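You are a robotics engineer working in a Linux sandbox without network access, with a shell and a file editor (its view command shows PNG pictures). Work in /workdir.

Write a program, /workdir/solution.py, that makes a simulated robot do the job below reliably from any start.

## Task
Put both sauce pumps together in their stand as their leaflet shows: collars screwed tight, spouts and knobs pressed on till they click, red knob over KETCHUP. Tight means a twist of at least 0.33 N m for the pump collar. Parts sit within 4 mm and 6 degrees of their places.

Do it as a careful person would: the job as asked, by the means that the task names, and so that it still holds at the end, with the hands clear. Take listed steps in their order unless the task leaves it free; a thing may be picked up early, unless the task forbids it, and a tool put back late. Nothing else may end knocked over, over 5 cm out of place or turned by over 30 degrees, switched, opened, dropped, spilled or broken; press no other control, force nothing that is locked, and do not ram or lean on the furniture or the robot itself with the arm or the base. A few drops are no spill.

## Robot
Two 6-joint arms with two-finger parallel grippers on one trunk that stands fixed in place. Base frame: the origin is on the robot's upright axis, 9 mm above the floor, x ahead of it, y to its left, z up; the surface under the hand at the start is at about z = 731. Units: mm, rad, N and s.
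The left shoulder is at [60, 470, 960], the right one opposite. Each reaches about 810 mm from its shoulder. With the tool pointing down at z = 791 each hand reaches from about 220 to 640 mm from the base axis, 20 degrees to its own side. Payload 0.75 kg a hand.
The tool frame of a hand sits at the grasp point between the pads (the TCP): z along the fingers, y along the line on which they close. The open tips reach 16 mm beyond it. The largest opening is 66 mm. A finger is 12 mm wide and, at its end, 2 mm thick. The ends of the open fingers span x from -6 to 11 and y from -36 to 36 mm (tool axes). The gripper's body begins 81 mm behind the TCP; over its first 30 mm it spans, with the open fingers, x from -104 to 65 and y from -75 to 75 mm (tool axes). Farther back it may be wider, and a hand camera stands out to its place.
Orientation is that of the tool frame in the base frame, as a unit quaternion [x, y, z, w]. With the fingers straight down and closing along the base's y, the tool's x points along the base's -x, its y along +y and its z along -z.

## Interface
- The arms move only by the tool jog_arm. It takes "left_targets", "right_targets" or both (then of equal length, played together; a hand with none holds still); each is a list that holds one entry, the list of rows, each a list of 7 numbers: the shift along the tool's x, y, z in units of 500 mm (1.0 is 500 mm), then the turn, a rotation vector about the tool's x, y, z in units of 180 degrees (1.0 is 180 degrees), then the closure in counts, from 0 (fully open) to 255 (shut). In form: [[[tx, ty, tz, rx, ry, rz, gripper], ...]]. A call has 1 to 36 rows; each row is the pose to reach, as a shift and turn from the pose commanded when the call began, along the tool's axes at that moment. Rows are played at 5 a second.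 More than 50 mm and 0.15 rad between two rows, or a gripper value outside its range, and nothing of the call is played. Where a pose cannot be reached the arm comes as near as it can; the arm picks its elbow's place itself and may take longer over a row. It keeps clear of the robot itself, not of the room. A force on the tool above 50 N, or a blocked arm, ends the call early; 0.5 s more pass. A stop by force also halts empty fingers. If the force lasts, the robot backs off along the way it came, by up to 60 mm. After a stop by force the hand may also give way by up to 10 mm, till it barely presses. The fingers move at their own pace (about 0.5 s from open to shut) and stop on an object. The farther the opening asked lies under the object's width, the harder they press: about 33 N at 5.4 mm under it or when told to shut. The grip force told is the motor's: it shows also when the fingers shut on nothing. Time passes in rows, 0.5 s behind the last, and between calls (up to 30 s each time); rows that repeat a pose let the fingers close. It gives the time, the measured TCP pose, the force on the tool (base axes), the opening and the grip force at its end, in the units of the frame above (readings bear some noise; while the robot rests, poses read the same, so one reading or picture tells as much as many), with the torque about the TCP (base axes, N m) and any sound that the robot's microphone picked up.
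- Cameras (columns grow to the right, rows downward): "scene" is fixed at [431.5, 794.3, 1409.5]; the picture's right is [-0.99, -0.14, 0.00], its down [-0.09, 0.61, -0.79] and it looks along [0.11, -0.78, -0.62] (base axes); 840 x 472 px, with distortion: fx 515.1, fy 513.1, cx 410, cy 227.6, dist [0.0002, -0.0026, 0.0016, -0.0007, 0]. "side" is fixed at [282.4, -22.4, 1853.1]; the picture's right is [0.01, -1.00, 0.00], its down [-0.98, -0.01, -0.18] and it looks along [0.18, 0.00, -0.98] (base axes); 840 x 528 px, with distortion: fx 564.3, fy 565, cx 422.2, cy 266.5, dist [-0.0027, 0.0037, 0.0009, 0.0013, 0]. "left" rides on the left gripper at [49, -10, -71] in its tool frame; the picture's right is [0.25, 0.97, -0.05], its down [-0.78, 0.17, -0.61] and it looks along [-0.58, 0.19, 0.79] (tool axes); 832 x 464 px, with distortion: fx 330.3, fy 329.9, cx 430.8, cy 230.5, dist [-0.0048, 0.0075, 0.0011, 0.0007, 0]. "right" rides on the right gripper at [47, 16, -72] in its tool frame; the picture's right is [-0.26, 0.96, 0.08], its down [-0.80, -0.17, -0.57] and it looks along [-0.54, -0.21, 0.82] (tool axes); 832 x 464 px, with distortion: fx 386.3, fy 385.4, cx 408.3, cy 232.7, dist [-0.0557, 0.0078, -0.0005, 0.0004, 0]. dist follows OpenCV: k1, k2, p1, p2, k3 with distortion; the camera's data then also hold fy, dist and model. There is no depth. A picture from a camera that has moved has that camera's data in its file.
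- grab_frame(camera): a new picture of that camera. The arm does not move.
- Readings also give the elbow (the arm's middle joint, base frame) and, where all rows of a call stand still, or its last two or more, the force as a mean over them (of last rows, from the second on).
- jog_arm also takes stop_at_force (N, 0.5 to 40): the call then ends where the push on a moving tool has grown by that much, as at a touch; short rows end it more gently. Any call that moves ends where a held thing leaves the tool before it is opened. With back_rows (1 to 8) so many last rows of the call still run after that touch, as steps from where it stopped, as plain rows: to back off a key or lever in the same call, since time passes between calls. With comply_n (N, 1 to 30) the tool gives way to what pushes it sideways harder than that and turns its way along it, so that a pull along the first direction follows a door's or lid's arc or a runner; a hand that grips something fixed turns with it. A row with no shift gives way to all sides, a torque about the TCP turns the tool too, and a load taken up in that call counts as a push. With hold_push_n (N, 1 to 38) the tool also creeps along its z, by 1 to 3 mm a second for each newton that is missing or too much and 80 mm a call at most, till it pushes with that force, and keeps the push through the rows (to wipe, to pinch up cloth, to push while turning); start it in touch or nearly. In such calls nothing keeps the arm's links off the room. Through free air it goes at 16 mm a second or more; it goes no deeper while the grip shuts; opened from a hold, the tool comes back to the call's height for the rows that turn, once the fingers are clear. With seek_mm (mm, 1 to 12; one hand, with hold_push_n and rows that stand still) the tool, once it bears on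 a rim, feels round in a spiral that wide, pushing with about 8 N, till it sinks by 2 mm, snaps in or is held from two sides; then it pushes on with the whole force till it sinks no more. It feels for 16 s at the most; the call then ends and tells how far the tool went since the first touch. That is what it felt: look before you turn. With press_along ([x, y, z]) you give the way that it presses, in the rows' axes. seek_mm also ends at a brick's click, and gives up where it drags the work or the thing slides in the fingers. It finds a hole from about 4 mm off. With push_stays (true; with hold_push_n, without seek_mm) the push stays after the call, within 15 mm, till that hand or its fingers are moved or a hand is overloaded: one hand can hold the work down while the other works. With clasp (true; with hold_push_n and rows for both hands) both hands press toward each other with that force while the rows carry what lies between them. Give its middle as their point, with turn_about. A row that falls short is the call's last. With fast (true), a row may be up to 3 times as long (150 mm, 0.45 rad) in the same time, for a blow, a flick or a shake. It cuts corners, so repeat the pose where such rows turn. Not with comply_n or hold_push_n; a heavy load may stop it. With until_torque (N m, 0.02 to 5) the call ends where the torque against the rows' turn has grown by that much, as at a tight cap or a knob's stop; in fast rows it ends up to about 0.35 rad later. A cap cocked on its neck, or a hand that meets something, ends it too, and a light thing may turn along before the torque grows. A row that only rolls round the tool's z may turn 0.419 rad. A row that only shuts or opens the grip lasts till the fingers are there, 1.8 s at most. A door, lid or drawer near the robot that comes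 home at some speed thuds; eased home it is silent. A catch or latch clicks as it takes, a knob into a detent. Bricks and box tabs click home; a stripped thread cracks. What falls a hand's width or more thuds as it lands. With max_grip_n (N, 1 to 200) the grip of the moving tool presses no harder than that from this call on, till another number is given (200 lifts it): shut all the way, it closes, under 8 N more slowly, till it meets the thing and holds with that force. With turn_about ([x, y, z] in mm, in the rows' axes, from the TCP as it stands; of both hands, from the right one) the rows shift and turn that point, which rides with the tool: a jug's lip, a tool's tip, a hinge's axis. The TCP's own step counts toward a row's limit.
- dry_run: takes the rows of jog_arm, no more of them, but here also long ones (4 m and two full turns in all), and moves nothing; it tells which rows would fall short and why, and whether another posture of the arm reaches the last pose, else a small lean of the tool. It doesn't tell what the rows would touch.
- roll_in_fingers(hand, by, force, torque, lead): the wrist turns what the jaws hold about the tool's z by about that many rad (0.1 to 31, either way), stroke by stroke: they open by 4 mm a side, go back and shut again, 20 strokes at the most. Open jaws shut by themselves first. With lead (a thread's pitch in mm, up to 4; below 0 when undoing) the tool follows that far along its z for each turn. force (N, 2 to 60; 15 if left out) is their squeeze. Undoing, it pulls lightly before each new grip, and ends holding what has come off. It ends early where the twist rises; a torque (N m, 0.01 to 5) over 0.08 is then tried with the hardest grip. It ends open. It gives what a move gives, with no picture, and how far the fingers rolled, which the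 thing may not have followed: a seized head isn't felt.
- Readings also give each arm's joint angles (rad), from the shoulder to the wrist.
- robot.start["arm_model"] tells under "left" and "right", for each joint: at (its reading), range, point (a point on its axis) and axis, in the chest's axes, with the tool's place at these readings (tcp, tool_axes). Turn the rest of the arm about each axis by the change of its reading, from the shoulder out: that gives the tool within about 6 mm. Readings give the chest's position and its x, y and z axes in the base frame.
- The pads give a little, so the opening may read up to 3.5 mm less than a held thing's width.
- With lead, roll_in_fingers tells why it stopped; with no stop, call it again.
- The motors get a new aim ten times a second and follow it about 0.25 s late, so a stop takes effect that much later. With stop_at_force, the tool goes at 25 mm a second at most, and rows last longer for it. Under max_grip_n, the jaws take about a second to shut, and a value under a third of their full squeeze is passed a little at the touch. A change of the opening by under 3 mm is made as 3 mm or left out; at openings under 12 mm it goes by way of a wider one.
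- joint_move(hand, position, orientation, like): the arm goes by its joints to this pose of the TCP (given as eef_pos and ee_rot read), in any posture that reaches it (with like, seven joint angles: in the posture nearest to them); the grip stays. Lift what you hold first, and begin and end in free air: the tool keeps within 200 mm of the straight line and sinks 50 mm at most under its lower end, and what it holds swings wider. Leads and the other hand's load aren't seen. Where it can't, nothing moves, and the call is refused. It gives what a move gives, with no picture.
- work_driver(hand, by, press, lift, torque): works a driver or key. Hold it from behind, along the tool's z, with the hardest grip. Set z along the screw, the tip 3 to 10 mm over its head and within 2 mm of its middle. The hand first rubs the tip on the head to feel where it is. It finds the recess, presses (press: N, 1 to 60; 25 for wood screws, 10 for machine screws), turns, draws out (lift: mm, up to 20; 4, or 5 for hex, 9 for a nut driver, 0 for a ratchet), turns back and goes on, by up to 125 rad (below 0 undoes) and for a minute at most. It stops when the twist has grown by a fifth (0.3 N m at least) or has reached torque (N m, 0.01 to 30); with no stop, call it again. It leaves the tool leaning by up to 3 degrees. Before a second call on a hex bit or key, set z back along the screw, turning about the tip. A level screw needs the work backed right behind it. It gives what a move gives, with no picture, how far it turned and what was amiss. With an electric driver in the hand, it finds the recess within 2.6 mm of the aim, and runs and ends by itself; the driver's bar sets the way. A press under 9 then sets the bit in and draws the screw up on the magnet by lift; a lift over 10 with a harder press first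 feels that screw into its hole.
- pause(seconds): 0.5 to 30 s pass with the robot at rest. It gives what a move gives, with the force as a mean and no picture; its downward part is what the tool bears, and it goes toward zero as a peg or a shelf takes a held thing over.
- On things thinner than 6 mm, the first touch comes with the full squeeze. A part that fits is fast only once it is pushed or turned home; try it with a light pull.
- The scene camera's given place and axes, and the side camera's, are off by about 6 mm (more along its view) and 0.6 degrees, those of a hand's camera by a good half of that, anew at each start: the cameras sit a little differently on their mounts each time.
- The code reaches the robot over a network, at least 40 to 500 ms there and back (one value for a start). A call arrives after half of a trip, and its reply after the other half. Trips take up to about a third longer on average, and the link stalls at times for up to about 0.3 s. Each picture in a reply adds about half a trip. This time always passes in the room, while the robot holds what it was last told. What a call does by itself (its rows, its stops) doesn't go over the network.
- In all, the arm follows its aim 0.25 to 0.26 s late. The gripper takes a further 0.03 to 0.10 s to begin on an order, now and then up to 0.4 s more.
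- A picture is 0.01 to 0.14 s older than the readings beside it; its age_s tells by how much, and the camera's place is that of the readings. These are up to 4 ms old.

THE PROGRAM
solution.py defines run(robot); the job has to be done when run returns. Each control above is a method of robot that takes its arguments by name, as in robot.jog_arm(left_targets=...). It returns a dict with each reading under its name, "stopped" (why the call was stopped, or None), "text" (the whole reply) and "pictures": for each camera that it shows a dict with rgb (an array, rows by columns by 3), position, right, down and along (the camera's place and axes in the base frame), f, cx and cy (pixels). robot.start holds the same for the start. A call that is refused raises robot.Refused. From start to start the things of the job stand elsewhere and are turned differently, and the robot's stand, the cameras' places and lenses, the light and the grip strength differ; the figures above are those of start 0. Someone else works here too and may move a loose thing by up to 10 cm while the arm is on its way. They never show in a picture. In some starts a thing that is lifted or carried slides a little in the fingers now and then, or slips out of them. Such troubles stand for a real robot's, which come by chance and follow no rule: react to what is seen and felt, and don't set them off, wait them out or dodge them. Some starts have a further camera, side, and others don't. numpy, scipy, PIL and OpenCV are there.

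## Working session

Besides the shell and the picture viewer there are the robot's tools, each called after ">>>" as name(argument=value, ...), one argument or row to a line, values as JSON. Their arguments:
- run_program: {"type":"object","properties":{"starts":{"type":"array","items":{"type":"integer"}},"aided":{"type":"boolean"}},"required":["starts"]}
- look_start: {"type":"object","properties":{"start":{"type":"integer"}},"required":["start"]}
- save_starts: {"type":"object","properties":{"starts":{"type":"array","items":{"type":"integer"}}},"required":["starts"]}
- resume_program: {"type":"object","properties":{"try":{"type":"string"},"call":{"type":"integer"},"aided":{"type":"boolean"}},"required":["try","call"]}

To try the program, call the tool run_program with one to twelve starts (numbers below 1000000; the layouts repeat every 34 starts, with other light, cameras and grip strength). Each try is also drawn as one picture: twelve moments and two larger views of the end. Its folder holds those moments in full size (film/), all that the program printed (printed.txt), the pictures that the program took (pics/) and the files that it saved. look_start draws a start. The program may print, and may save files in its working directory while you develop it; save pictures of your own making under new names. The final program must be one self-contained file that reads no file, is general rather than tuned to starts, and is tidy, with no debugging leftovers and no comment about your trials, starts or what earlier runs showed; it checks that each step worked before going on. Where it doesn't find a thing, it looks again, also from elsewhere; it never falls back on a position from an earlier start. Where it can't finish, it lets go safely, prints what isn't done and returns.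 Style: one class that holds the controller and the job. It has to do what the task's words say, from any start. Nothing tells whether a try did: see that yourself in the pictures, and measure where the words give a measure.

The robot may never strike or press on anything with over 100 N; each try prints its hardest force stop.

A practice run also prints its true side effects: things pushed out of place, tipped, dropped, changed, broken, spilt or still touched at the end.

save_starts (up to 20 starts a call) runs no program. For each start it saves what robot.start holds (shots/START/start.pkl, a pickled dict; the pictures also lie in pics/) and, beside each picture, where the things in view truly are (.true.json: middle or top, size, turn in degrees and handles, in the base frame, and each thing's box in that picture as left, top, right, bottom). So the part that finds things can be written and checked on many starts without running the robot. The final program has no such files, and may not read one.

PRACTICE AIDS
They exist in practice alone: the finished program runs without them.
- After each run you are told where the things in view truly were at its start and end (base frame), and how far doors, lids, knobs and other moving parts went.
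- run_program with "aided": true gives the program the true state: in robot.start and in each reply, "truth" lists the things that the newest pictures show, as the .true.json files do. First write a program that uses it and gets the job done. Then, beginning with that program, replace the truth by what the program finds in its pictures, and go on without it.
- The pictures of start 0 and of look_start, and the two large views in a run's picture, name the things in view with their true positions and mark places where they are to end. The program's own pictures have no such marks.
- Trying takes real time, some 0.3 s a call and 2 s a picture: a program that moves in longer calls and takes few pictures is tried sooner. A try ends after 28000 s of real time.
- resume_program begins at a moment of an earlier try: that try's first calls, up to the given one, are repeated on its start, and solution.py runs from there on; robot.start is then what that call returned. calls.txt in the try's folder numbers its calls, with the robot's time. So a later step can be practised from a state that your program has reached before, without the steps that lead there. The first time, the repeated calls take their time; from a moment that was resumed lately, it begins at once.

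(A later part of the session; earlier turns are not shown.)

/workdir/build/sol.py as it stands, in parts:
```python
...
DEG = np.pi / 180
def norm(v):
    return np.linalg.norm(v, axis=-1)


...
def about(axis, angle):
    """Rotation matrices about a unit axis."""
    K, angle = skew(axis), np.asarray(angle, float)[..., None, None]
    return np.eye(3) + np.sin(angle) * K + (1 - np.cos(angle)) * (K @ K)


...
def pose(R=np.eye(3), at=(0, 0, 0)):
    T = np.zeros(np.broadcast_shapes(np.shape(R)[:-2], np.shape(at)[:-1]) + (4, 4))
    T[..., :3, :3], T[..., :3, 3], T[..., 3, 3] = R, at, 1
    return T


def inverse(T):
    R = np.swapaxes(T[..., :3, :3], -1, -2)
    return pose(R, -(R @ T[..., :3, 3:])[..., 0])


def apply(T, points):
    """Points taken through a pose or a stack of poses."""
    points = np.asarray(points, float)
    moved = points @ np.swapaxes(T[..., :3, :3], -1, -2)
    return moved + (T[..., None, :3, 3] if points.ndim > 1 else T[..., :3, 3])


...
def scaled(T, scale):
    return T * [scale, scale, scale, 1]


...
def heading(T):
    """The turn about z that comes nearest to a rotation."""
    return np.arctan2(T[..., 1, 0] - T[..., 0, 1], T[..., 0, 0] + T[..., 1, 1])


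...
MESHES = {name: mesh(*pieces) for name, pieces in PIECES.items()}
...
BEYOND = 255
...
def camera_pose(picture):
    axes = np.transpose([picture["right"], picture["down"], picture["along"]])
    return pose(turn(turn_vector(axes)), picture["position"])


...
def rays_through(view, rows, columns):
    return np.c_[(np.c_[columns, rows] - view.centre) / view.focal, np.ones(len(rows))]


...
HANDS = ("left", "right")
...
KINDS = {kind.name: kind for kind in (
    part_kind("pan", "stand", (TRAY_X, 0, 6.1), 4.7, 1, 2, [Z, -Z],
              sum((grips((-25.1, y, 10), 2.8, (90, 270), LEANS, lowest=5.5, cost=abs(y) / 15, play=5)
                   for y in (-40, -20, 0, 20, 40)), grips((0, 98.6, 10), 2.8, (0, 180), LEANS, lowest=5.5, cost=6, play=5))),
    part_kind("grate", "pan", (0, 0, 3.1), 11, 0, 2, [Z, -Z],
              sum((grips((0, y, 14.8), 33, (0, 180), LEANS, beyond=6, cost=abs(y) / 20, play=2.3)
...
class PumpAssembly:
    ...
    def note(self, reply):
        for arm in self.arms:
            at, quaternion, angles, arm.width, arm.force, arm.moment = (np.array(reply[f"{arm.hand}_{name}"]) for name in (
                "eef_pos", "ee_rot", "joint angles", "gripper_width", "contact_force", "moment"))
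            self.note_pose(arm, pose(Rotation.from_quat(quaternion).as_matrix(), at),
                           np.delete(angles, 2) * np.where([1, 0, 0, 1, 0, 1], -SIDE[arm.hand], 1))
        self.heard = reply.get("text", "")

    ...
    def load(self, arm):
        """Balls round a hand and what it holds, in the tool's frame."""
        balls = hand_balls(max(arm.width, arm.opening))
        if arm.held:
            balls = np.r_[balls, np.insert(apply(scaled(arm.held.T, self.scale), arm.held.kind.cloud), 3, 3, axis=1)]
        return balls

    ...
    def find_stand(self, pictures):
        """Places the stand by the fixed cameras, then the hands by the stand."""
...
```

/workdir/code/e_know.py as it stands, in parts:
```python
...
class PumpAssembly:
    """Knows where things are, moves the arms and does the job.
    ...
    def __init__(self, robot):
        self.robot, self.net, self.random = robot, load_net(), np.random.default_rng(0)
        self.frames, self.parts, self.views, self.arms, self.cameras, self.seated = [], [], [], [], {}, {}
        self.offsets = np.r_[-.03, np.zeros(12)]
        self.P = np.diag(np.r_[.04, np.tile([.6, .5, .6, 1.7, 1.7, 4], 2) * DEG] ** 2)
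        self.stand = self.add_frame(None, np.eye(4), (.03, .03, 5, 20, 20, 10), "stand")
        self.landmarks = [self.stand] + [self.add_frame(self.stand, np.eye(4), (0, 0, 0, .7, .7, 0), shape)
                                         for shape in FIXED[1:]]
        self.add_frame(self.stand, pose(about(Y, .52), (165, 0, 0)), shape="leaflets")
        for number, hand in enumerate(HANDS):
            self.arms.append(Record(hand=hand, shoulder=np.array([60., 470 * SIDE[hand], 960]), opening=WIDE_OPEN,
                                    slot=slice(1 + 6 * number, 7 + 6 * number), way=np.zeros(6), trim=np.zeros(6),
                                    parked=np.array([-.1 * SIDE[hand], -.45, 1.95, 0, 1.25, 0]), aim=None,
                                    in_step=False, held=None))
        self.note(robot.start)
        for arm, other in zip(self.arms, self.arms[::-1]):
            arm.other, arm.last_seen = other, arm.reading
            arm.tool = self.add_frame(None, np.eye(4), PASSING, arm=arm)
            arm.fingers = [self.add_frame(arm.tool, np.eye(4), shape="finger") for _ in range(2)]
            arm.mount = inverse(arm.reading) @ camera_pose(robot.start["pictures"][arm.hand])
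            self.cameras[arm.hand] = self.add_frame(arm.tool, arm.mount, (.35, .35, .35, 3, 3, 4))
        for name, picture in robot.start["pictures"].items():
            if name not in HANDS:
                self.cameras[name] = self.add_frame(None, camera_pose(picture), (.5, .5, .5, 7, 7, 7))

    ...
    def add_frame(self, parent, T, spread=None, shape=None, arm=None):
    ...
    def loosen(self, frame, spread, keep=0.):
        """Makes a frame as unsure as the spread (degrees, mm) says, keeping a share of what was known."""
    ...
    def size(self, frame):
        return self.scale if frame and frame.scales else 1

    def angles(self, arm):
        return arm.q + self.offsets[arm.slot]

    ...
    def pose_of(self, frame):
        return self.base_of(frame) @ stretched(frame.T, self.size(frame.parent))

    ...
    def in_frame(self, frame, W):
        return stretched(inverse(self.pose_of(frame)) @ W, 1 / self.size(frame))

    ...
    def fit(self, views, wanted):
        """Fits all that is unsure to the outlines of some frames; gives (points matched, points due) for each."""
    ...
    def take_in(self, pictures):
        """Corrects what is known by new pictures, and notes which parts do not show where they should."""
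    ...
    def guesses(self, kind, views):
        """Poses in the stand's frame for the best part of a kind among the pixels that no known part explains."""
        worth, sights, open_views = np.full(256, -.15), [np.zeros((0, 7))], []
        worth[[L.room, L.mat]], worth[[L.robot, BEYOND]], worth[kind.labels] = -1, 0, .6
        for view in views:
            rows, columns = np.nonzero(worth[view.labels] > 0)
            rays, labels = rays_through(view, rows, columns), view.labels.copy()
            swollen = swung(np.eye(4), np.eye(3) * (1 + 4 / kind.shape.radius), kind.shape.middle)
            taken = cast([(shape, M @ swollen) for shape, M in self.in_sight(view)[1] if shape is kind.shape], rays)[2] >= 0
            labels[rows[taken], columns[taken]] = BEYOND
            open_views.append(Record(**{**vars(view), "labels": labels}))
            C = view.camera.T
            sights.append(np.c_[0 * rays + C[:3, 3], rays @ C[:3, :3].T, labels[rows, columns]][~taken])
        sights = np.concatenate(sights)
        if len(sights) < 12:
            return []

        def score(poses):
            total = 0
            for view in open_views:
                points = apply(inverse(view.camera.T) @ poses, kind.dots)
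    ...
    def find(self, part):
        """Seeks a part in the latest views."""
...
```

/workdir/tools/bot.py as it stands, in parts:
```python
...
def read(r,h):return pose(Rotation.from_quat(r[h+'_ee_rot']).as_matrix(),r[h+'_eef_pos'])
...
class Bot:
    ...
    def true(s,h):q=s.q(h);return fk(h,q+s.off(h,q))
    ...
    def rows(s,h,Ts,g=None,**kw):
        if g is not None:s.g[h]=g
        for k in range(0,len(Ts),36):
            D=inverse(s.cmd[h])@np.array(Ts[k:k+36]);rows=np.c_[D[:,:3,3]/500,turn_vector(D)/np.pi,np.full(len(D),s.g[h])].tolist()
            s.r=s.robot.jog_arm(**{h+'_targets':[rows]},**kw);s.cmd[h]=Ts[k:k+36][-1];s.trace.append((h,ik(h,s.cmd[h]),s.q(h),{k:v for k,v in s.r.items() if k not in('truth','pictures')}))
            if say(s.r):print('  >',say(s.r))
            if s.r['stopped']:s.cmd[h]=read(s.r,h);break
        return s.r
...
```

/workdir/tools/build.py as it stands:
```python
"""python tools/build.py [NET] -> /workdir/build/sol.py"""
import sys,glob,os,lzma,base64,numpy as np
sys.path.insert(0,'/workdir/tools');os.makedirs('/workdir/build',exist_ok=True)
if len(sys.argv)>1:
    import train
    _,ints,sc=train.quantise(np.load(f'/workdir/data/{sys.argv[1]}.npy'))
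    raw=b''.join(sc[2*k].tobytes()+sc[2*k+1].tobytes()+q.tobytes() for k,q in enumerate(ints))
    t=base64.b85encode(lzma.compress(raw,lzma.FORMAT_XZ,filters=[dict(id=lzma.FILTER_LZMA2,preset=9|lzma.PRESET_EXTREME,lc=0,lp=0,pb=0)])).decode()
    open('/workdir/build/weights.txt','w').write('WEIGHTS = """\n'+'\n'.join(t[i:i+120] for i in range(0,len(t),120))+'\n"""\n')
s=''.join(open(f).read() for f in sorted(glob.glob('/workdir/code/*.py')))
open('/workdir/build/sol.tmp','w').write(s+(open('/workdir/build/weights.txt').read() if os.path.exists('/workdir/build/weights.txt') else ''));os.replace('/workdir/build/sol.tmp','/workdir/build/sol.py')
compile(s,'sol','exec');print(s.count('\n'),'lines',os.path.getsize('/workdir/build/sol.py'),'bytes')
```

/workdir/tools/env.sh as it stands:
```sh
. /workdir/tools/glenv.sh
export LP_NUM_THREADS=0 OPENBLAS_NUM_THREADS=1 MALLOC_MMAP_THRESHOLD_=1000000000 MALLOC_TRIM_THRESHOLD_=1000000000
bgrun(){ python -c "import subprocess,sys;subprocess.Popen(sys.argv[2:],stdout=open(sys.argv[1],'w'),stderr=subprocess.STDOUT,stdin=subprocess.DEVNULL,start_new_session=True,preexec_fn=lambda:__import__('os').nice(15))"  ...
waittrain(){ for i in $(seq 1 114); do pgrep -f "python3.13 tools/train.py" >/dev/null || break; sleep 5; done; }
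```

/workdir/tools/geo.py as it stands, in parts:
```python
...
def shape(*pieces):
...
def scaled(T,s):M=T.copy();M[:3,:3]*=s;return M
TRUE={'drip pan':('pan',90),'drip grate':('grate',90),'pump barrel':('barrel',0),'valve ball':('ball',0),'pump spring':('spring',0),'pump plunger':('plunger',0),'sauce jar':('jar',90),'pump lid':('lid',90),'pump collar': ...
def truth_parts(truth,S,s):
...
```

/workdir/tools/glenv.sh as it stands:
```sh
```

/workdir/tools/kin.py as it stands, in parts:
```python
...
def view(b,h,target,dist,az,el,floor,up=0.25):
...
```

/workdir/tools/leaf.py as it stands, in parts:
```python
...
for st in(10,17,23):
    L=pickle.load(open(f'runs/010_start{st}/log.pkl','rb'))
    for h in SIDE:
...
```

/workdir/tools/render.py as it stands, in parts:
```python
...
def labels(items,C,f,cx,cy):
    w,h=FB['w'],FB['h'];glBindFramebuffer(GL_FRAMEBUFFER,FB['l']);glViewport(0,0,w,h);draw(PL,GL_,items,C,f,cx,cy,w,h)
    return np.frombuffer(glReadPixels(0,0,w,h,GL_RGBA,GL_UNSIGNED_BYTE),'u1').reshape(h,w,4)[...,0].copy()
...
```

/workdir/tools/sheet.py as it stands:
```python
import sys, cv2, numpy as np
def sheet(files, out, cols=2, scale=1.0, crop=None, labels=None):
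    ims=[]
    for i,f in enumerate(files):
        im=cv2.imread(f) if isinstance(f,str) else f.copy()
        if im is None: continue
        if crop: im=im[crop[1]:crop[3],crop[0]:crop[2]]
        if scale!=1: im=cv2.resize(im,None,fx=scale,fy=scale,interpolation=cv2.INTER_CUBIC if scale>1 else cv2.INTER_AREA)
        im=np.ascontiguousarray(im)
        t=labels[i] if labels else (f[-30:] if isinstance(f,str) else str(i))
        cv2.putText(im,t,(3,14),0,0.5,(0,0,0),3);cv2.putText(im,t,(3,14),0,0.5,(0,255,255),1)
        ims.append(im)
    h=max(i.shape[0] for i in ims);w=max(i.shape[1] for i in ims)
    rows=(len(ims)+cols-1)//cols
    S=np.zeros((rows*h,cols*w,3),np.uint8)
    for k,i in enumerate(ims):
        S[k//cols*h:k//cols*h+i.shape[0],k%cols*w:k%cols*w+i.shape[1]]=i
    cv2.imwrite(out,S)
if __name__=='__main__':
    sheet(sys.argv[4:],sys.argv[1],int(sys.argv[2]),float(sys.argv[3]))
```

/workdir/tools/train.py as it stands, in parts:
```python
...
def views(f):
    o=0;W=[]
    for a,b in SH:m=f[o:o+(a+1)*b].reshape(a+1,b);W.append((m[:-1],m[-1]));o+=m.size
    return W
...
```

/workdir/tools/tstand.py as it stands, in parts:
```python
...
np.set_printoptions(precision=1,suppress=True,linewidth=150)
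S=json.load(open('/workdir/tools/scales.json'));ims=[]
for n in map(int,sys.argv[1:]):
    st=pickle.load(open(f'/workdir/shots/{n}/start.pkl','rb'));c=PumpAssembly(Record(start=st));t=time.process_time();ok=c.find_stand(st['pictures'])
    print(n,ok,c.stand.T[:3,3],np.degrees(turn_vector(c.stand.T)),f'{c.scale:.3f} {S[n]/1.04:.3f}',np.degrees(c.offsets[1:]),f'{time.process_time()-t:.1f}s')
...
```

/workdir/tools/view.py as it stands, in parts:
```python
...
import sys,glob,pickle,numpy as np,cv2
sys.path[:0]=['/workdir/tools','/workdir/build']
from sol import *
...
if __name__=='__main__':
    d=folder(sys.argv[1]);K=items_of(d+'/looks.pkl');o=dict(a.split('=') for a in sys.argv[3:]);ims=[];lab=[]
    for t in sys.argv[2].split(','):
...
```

```bash
cd /workdir; . tools/env.sh; python - <<'EOF'
p='/workdir/code/e_know.py';s=open(p).read()
s=s.replace("""            rays, labels = rays_through(view, rows, columns), view.labels.copy()
""","""            rays, labels, C = rays_through(view, rows, columns), view.labels.copy(), view.camera.T
            landing = apply(C, rays * -C[2, 3] / np.minimum(rays @ C[2, :3], -.01)[:, None])
""").replace("""            labels[rows[taken], columns[taken]] = BEYOND
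""","""            taken |= (np.abs(landing[:, :2] + (70, 0)) > (320, 620)).any(1)
            labels[rows[taken], columns[taken]] = BEYOND
""").replace("""            C = view.camera.T
            sights""","""            sights""")
open(p,'w').write(s)
EOF
python tools/build.py; cat > tools/boot.py <<'EOF'
"""Fits saved starts and exploration runs with the help of the truth -> boot/NAME/looks.pkl"""
import sys,os,pickle,time,json,glob,numpy as np,cv2
sys.path[:0]=['/workdir/tools','/workdir/build']
from sol import *
np.set_printoptions(precision=1,suppress=True,linewidth=190)
S=json.load(open('/workdir/tools/scales.json'))
TRUE={'drip pan':('pan',90),'drip grate':('grate',90),'pump barrel':('barrel',0),'valve ball':('ball',0),'pump spring':('spring',0),'pump plunger':('plunger',0),'sauce jar':('jar',90),'pump lid':('lid',90),'pump collar':('collar',0),'pump spout':('spout',90)}
def process(src):
    n=int(src.split('start')[-1].split('/')[-1]);st=pickle.load(open(f'/workdir/shots/{n}/start.pkl','rb'));s=S[n%34]/1.04;truth={}
    for f in glob.glob(f'/workdir/shots/{n}/pics/*.true.json'):
        for t in json.load(open(f))['things']:truth[t['name'],tuple(t['centre'])]=t
    s=[max(t['size']) for t in truth.values() if t['name']=='drip pan'][0]/200 if n>33 else s
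    seq=[(0,k,st['pictures'][k],st) for k in('side','scene','left','right') if k in st['pictures']]
    if 'runs' in src:
        files=sorted(f for f in glob.glob(src+'/pics/*.json') if '/000_' not in f);pos={tuple(json.load(open(f))['position']):int(f.split('/')[-1][:3]) for f in files}
        seq+=[(pos[tuple(e['pic']['position'])],e['cam'],e['pic'],e['r']) for e in pickle.load(open(src+'/log.pkl','rb')) if e['cam'] in HANDS]
    c=PumpAssembly(Record(start=st));c.offsets[0]=np.log(s);c.P[0,0]=.002**2;P0=c.P.copy();c.find_stand(st['pictures']);P1=c.P.copy();c.P=P0
    for h in HANDS:sl=c.cameras[h].slot;c.P[sl,sl]=P1[sl,sl]
    for t in truth.values():
        if t['name'] not in TRUE:continue
        k,dy=TRUE[t['name']]
        if t['tilt']>1 and k!='ball':continue
        R=about(Z,(t['yaw']+dy)*DEG);p=c.add_frame(None,pose(R,np.array(t['centre'])-R@MESHES[k].middle*s),(.2,.2,.3,.35,.35,.35),k);p.kind,p.bay=KINDS[k],None;c.parts.append(p)
    V=[]
    for num,cam,pic,r in seq:
        c.note(r);c.take_in({cam:pic});v=c.views[-1];v.info=dict(n=num,name=cam,pic={k:x for k,x in pic.items() if k!='rgb'},labels=cv2.imencode('.png',v.labels)[1],tools={a.hand:(c.pose_of(a.tool),float(a.width),c.angles(a)) for a in c.arms})
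        v.C=c.pose_of(v.camera);v.fingers=[('finger',c.pose_of(f),1,None,f.number,True) for a in c.arms for f in a.fingers];V.append(v)
    for v in V:v.camera.T=c.in_frame(c.stand,v.C)
    c.views=V;found=[]
    for kind in sorted(KINDS.values(),key=lambda k:-k.shape.radius):
        for _ in range(len(kind.bays)-sum(p.kind is kind for p in c.parts)):
            p=c.add_frame(c.stand,np.eye(4),np.zeros(6),kind.name);p.kind,p.bay=kind,None;c.parts.append(p);c.find(p);m=apply(scaled(c.pose_of(p),s),kind.shape.middle)
            d=[norm(m-t['centre']) for t in truth.values() if kind.name in t['name']];found.append(f'{kind.name}:{p.fit:.2f}'+(f'({min(d):.0f})' if d and min(d)<40 else ''))
    cam=c.add_frame(None,np.eye(4),np.zeros(6));out='/workdir/boot/'+src.replace('/','_');os.makedirs(out,exist_ok=True)
    if not os.path.exists(out+'/pics'):os.symlink('/workdir/'+src+'/pics',out+'/pics')
    fs=[]
    with open(out+'/looks.pkl','wb') as f:
        for v in V:
            c.P[:]=0;cam.T=v.C;c.loosen(cam,(.2,.2,.2,1,1,1));v.camera=cam;m,due=c.fit([v],c.landmarks+c.parts).T;fs.append(m.sum()/(due.sum()+1))
            frames=[(x.shape,c.pose_of(x),c.size(x),m[x.number]/due[x.number] if due[x.number]>=12 else None,x.number,False) for x in c.frames if x.shape and x.known and x.shape!='finger']
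            frames+=[(x[0],cam.T@inverse(v.C)@x[1],*x[2:]) for x in v.fingers];pickle.dump({**v.info,'C':cam.T,'frames':frames},f)
    print(src,c.stand.T[:3,3],f'{np.degrees(heading(c.stand.T)):.1f}',(np.array(fs[:4])*100).round(),f'{np.median(fs):.2f}',*found,flush=True)
for a in sys.argv[1:]:process(a)
EOF
time python tools/boot.py shots/3 shots/6 shots/0 && python tools/view.py boot/shots_0 0
```

```text
1458 lines 406197 bytes
shots/3 [630.5 -22.3 746.3] 1.9 [66. 49. 64. 59.] 0.62 spout:0.41(2) spout:0.00 plunger:0.00 collar:0.14 knob:0.72 knob:0.55
shots/6 [567.6 -31.7 759.8] 0.8 [57. 63. 65. 51.] 0.60 spout:0.00 spout:0.00 collar:0.68 knob:0.68 knob:0.72
shots/0 [590.5 -36.1 741.6] -6.1 [58. 52.  8. 64.] 0.55 grate:0.55(3) spout:0.38 spout:0.00 collar:0.63 knob:0.47 knob:0.45
real	0m11.907s
user	0m12.044s
sys	0m0.152s
```

View /workdir/v/a.png

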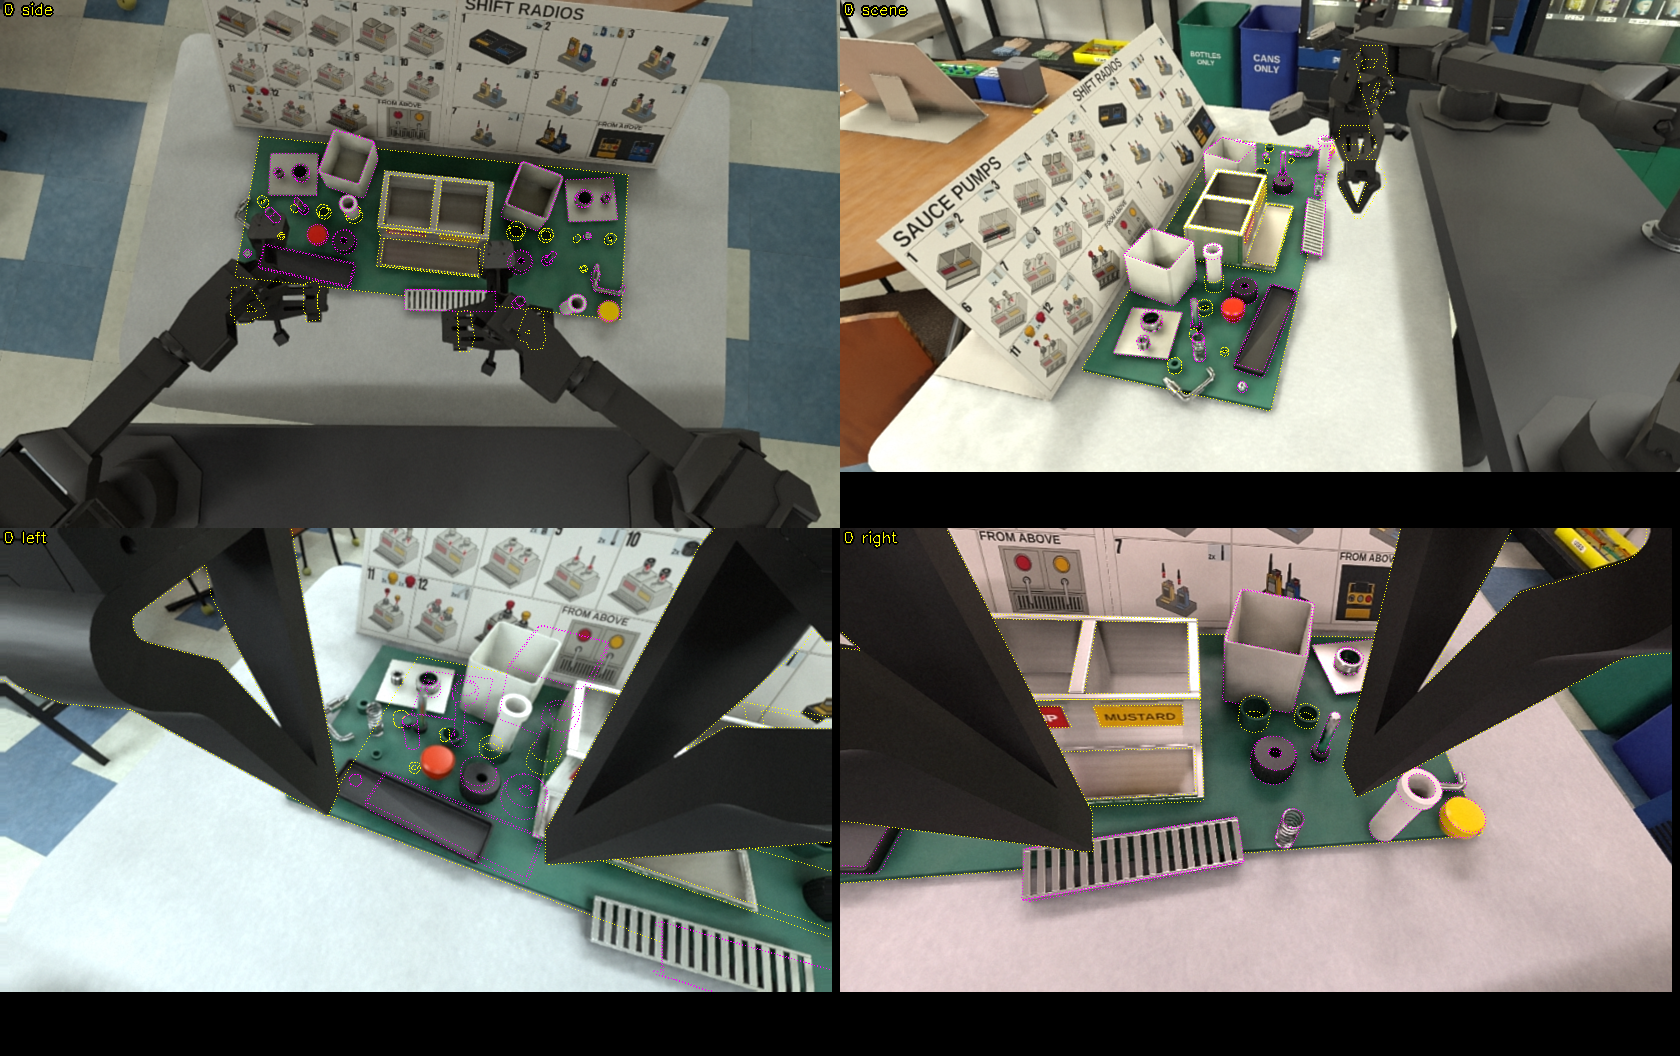

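```bash
cd /workdir; . tools/env.sh; (python tools/boot.py runs/006_start3 runs/006_start6 runs/010_start10 runs/010_start17 runs/010_start23 > /tmp/b1.log 2>&1 &) ; python tools/boot.py $(for i in $(seq 0 33); do echo shots/$i; done) | cut -c7-150; sleep 45; cat /tmp/b1.log
```

```text
0 [590.5 -36.1 741.6] -6.1 [58. 52.  8. 64.] 0.55 grate:0.55(3) spout:0.38 spout:0.00 collar:0.63 knob:0.47 knob:0.45
1 [590.4 -52.8 758.2] -0.7 [68. 59. 14. 58.] 0.58 spout:0.38 spout:0.31(4) collar:0.70 knob:0.78 knob:0.81
2 [ 558.2 -126.4  748. ] -6.7 [68. 48. 60. 58.] 0.59 spout:0.46(1) spout:0.33 collar:0.12 knob:0.64 knob:0.49
3 [630.5 -22.3 746.3] 1.9 [66. 49. 64. 59.] 0.62 spout:0.41(2) spout:0.00 plunger:0.00 collar:0.14 knob:0.72 knob:0.55
4 [561.9 -42.  747.8] -0.7 [63. 54. 63. 58.] 0.61 spout:0.29 spout:0.31 collar:0.70 knob:0.78 knob:0.62
5 [ 564.9 -139.   748.2] 4.8 [51. 53. 57. 51.] 0.52 spout:0.43 spout:0.37(3) collar:0.63 knob:0.70 knob:0.61
6 [567.6 -31.7 759.8] 0.8 [57. 63. 65. 51.] 0.60 spout:0.00 spout:0.00 collar:0.68 knob:0.68 knob:0.72
7 [592.3 -12.  752. ] 3.4 [42. 59. 73. 56.] 0.57 spout:0.00 spout:0.00 collar:0.67 spring:0.09 knob:0.56 knob:0.80
8 [601.6 -21.8 750.5] -5.5 [64. 53. 54. 58.] 0.56 spout:0.36 spout:0.30(3) collar:0.16 knob:0.71 knob:0.65
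9 [ 560.3 -129.8  751.8] -0.9 [60. 43. 60. 59.] 0.60 spout:0.50(1) spout:0.00 collar:0.23 knob:0.66 knob:0.55
10 [608.5  -0.4 755.2] -0.1 [57. 41. 62. 60.] 0.58 grate:0.61(3) spout:0.32(5) spout:0.20 collar:0.17 knob:0.69 knob:0.67
11 [561.4   0.9 748.8] 4.2 [60. 58. 40. 54.] 0.56 pan:0.00 grate:0.00 spout:0.00 spout:0.00 collar:0.21 knob:0.68 knob:0.83
12 [547.6  13.  750. ] 4.0 [61. 55. 65. 62.] 0.62 grate:0.61(4) spout:0.00 spout:0.00 collar:0.62 knob:0.78 knob:0.74
13 [557.8 -51.3 755.3] -3.9 [69. 63. 58. 65.] 0.64 pan:0.61(9) spout:0.00 spout:0.00 collar:0.17(4) collar:0.18(4) knob:0.84 knob:0.74
14 [553.4 -53.3 748. ] 4.7 [66. 57. 64. 46.] 0.60 spout:0.49(2) spout:0.00 collar:0.63 knob:0.70 knob:0.70
15 [ 597.8 -118.4  759. ] -4.1 [58. 56. 61. 58.] 0.58 spout:0.42(1) spout:0.28 collar:0.23 knob:0.71 knob:0.61
16 [567.7  59.1 747.8] 2.5 [60. 58. 65. 54.] 0.59 spout:0.32 spout:0.00 collar:0.20 knob:0.58 knob:0.60
17 [593.7 -68.4 753.1] 1.3 [50. 52. 64. 60.] 0.56 spout:0.33(1) spout:0.00 collar:0.63 knob:0.74 knob:0.20
18 [-288.6  139.6  745.4] -4.1 [15. 48. 61. 60.] 0.54 spout:0.00 spout:0.00 collar:0.00 knob:0.00 knob:0.00
19 [545.9  41.3 746.7] 3.6 [52. 58. 65. 52.] 0.55 spout:0.34(0) spout:0.15 collar:0.56 knob:0.73 knob:0.62
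20 [582.3 -82.8 747.8] -5.0 [32. 56. 66. 59.] 0.57 spout:0.22 spout:0.27(11) collar:0.25 knob:0.76 knob:0.64
21 [591.8 -18.9 750.1] -5.7 [63. 52. 65. 46.] 0.58 spout:0.39(3) spout:0.00 collar:0.18 knob:0.81 knob:0.51
22 [582.4 -35.9 744.5] 1.5 [64. 60. 66. 60.] 0.62 spout:0.00 spout:0.50(3) collar:0.20 knob:0.75 knob:0.65
23 [547.9 -23.2 744.3] -4.2 [39. 57. 61. 55.] 0.56 spout:0.39(2) spout:0.00 collar:0.24(2) collar:0.67(1) knob:0.70 knob:0.11
24 [559.9 -10.2 756.6] 4.9 [42. 60. 68. 57.] 0.58 spout:0.45(3) spout:0.47 collar:0.20 knob:0.62 knob:0.32
25 [561.6  28.7 745.2] 3.9 [41. 49. 60. 58.] 0.54 spout:0.36(3) spout:0.00 collar:0.20 knob:0.76 knob:0.62
26 [556.5 -42.8 751.9] 5.0 [64. 60. 66. 54.] 0.62 spout:0.49 spout:0.00 collar:0.65 knob:0.77 knob:0.21
27 [548.4 -95.3 752.1] -2.5 [59. 48. 58. 55.] 0.56 spout:0.27 spout:0.25 collar:0.14 knob:0.74 knob:0.72(1) ball:0.13
28 [587.9  -5.5 744. ] 3.9 [59. 46. 59. 59.] 0.59 spout:0.33(1) spout:0.00 collar:0.60 knob:0.50 knob:0.70
29 [542.6  82.1 745.1] 5.1 [39. 58. 61. 70.] 0.59 grate:0.71(1) spout:0.50(2) spout:0.31 collar:0.21 knob:0.70 knob:0.59
30 [542.2  70.  753.7] 4.6 [55.  7. 52. 53.] 0.53 spout:0.02 spout:0.02 collar:0.20 knob:0.53 knob:0.41
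31 [570.4 -84.5 754.2] 4.2 [60. 58. 54. 56.] 0.57 spout:0.20(6) spout:0.25(5) collar:0.62 knob:0.74 knob:0.69
32 [556.  -22.1 743. ] -3.0 [60. 57. 65. 62.] 0.61 spout:0.24 spout:0.30 collar:0.72 knob:0.67 knob:0.76
33 [540.5 -32.1 753.6] -5.0 [61. 61. 57. 62.] 0.61 grate:0.33(5) spout:0.61(2) spout:0.00 collar:0.63 knob:0.76 knob:0.65
runs/006_start3 [630.  -22.2 746.2] 2.1 [63. 49. 58. 58.] 0.42 spout:0.33 spout:0.33(1) plunger:0.00 collar:0.48 knob:0.67 knob:0.59
runs/006_start6 [567.5 -31.8 759.5] 0.9 [55. 60. 63. 52.] 0.46 spout:0.34(1) spout:0.00 collar:0.63 knob:0.63 knob:0.62
runs/010_start10 [608.3  -0.4 755.6] -0.1 [56. 37. 57. 49.] 0.00 grate:0.47(10) spout:0.37 spout:0.27(10) collar:0.53 knob:0.70 knob:0.59
runs/010_start17 [593.2 -68.2 754. ] 1.3 [50. 52. 61. 52.] 0.00 spout:0.22 spout:0.30(3) collar:0.53 knob:0.76 knob:0.19
runs/010_start23 [548.1 -23.  744.4] -4.3 [39. 53. 60. 52.] 0.00 spout:0.39(1) spout:0.40 collar:0.56(1) collar:0.16 knob:0.64 knob:0.13
```

>>> save_starts(
  starts=[34,35,36,37,38,39,40,41,42,43,44,45,46,47,48,49,50,51,52,53],
)

```text
shots/34: start.pkl, pics/000_scene.true.json, pics/000_right.true.json, pics/000_left.true.json, pics/000_side.true.json
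shots/35: start.pkl, pics/000_scene.true.json, pics/000_right.true.json, pics/000_left.true.json, pics/000_side.true.json
shots/36: start.pkl, pics/000_scene.true.json, pics/000_right.true.json, pics/000_left.true.json, pics/000_side.true.json
shots/37: start.pkl, pics/000_scene.true.json, pics/000_right.true.json, pics/000_left.true.json, pics/000_side.true.json
shots/38: start.pkl, pics/000_scene.true.json, pics/000_right.true.json, pics/000_left.true.json, pics/000_side.true.json
shots/39: start.pkl, pics/000_scene.true.json, pics/000_right.true.json, pics/000_left.true.json, pics/000_side.true.json
shots/40: start.pkl, pics/000_scene.true.json, pics/000_right.true.json, pics/000_left.true.json, pics/000_side.true.json
shots/41: start.pkl, pics/000_scene.true.json, pics/000_right.true.json, pics/000_left.true.json, pics/000_side.true.json
shots/42: start.pkl, pics/000_scene.true.json, pics/000_right.true.json, pics/000_left.true.json, pics/000_side.true.json
shots/43: start.pkl, pics/000_scene.true.json, pics/000_right.true.json, pics/000_left.true.json, pics/000_side.true.json
shots/44: start.pkl, pics/000_scene.true.json, pics/000_right.true.json, pics/000_left.true.json, pics/000_side.true.json
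shots/45: start.pkl, pics/000_scene.true.json, pics/000_right.true.json, pics/000_left.true.json, pics/000_side.true.json
shots/46: start.pkl, pics/000_scene.true.json, pics/000_right.true.json, pics/000_left.true.json, pics/000_side.true.json
shots/47: start.pkl, pics/000_scene.true.json, pics/000_right.true.json, pics/000_left.true.json, pics/000_side.true.json
shots/48: start.pkl, pics/000_scene.true.json, pics/000_right.true.json, pics/000_left.true.json, pics/000_side.true.json
shots/49: start.pkl, pics/000_scene.true.json, pics/000_right.true.json, pics/000_left.true.json, pics/000_side.true.json
shots/50: start.pkl, pics/000_scene.true.json, pics/000_right.true.json, pics/000_left.true.json, pics/000_side.true.json
shots/51: start.pkl, pics/000_scene.true.json, pics/000_right.true.json, pics/000_left.true.json, pics/000_side.true.json
shots/52: start.pkl, pics/000_scene.true.json, pics/000_right.true.json, pics/000_left.true.json, pics/000_side.true.json
shots/53: start.pkl, pics/000_scene.true.json, pics/000_right.true.json, pics/000_left.true.json, pics/000_side.true.json
```

```bash
cd /workdir; . tools/env.sh; python tools/view.py boot/runs_006_start3 15-30 scale=0.6 cols=3
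```

```text
(no output)
```

View /workdir/v/a.png

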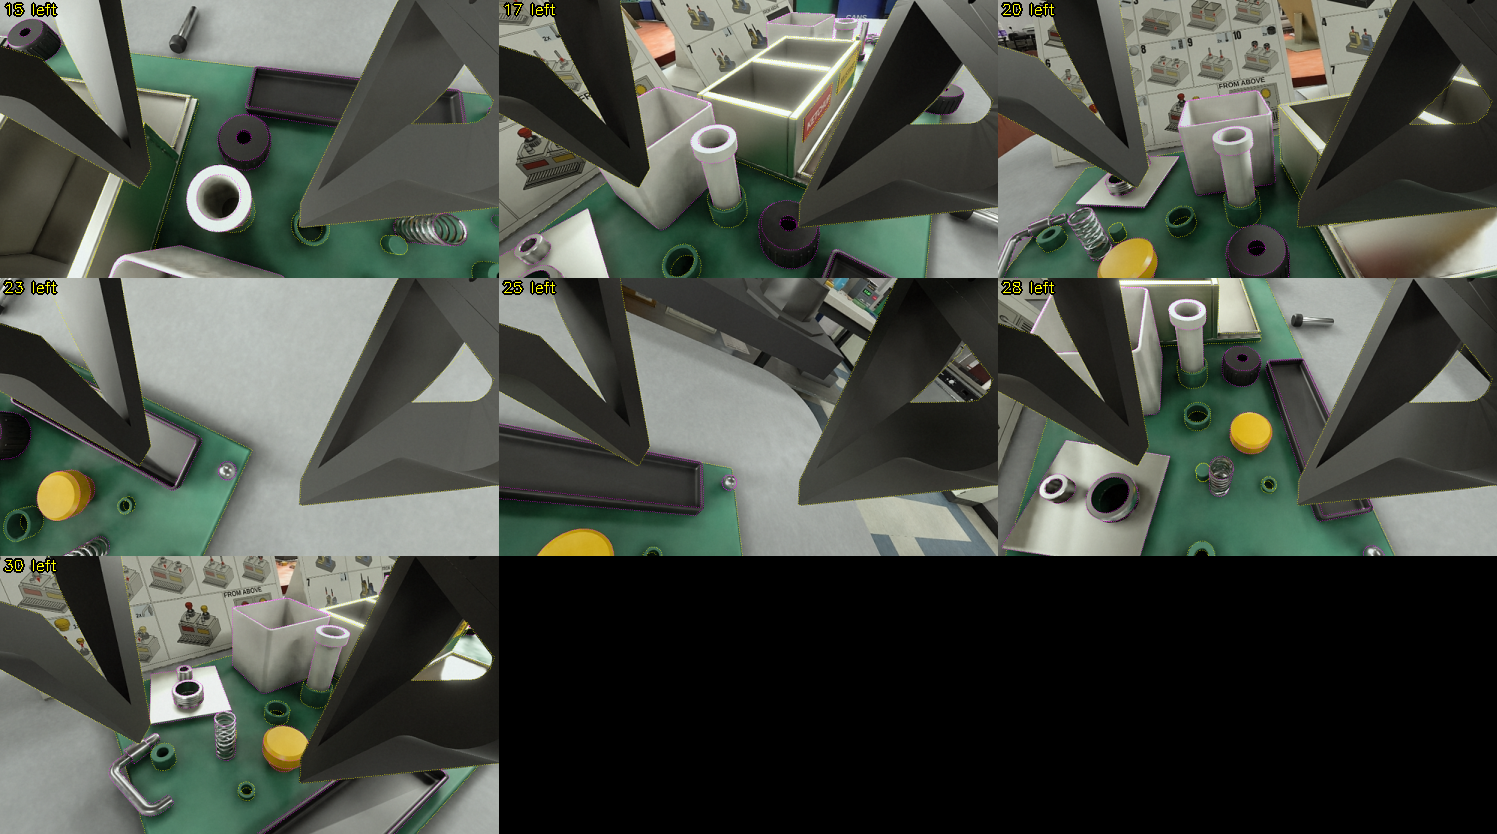

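```bash
cd /workdir; . tools/env.sh; grep -h -o '"name": "pump plunger", "centre": [^]]*]' shots/3/pics/*.true.json | sort -u; python -c "
import json
for t in json.load(open('shots/3/pics/000_scene.true.json'))['things']:
    if t['tilt']>1:print(t)"; python tools/view.py boot/runs_006_start3 15,28,30 mode=ol scale=0.9
```

```text
"name": "pump plunger", "centre": [414.0, 30.0, 744.0]
"name": "pump plunger", "centre": [606.0, -268.0, 780.0]
{'name': 'pump plunger', 'centre': [414.0, 30.0, 744.0], 'size': [19.0, 19.0, 68.0], 'yaw': -94.0, 'tilt': 94, 'foot_top_z': [728.0, 760.0], 'box': [514, 288, 552, 315]}
{'name': 'pump spout', 'centre': [597.0, 342.0, 753.0], 'size': [16.0, 72.0, 55.0], 'yaw': 164.0, 'tilt': 92, 'foot_top_z': [742.0, 764.0], 'box': [300, 342, 346, 383]}
```

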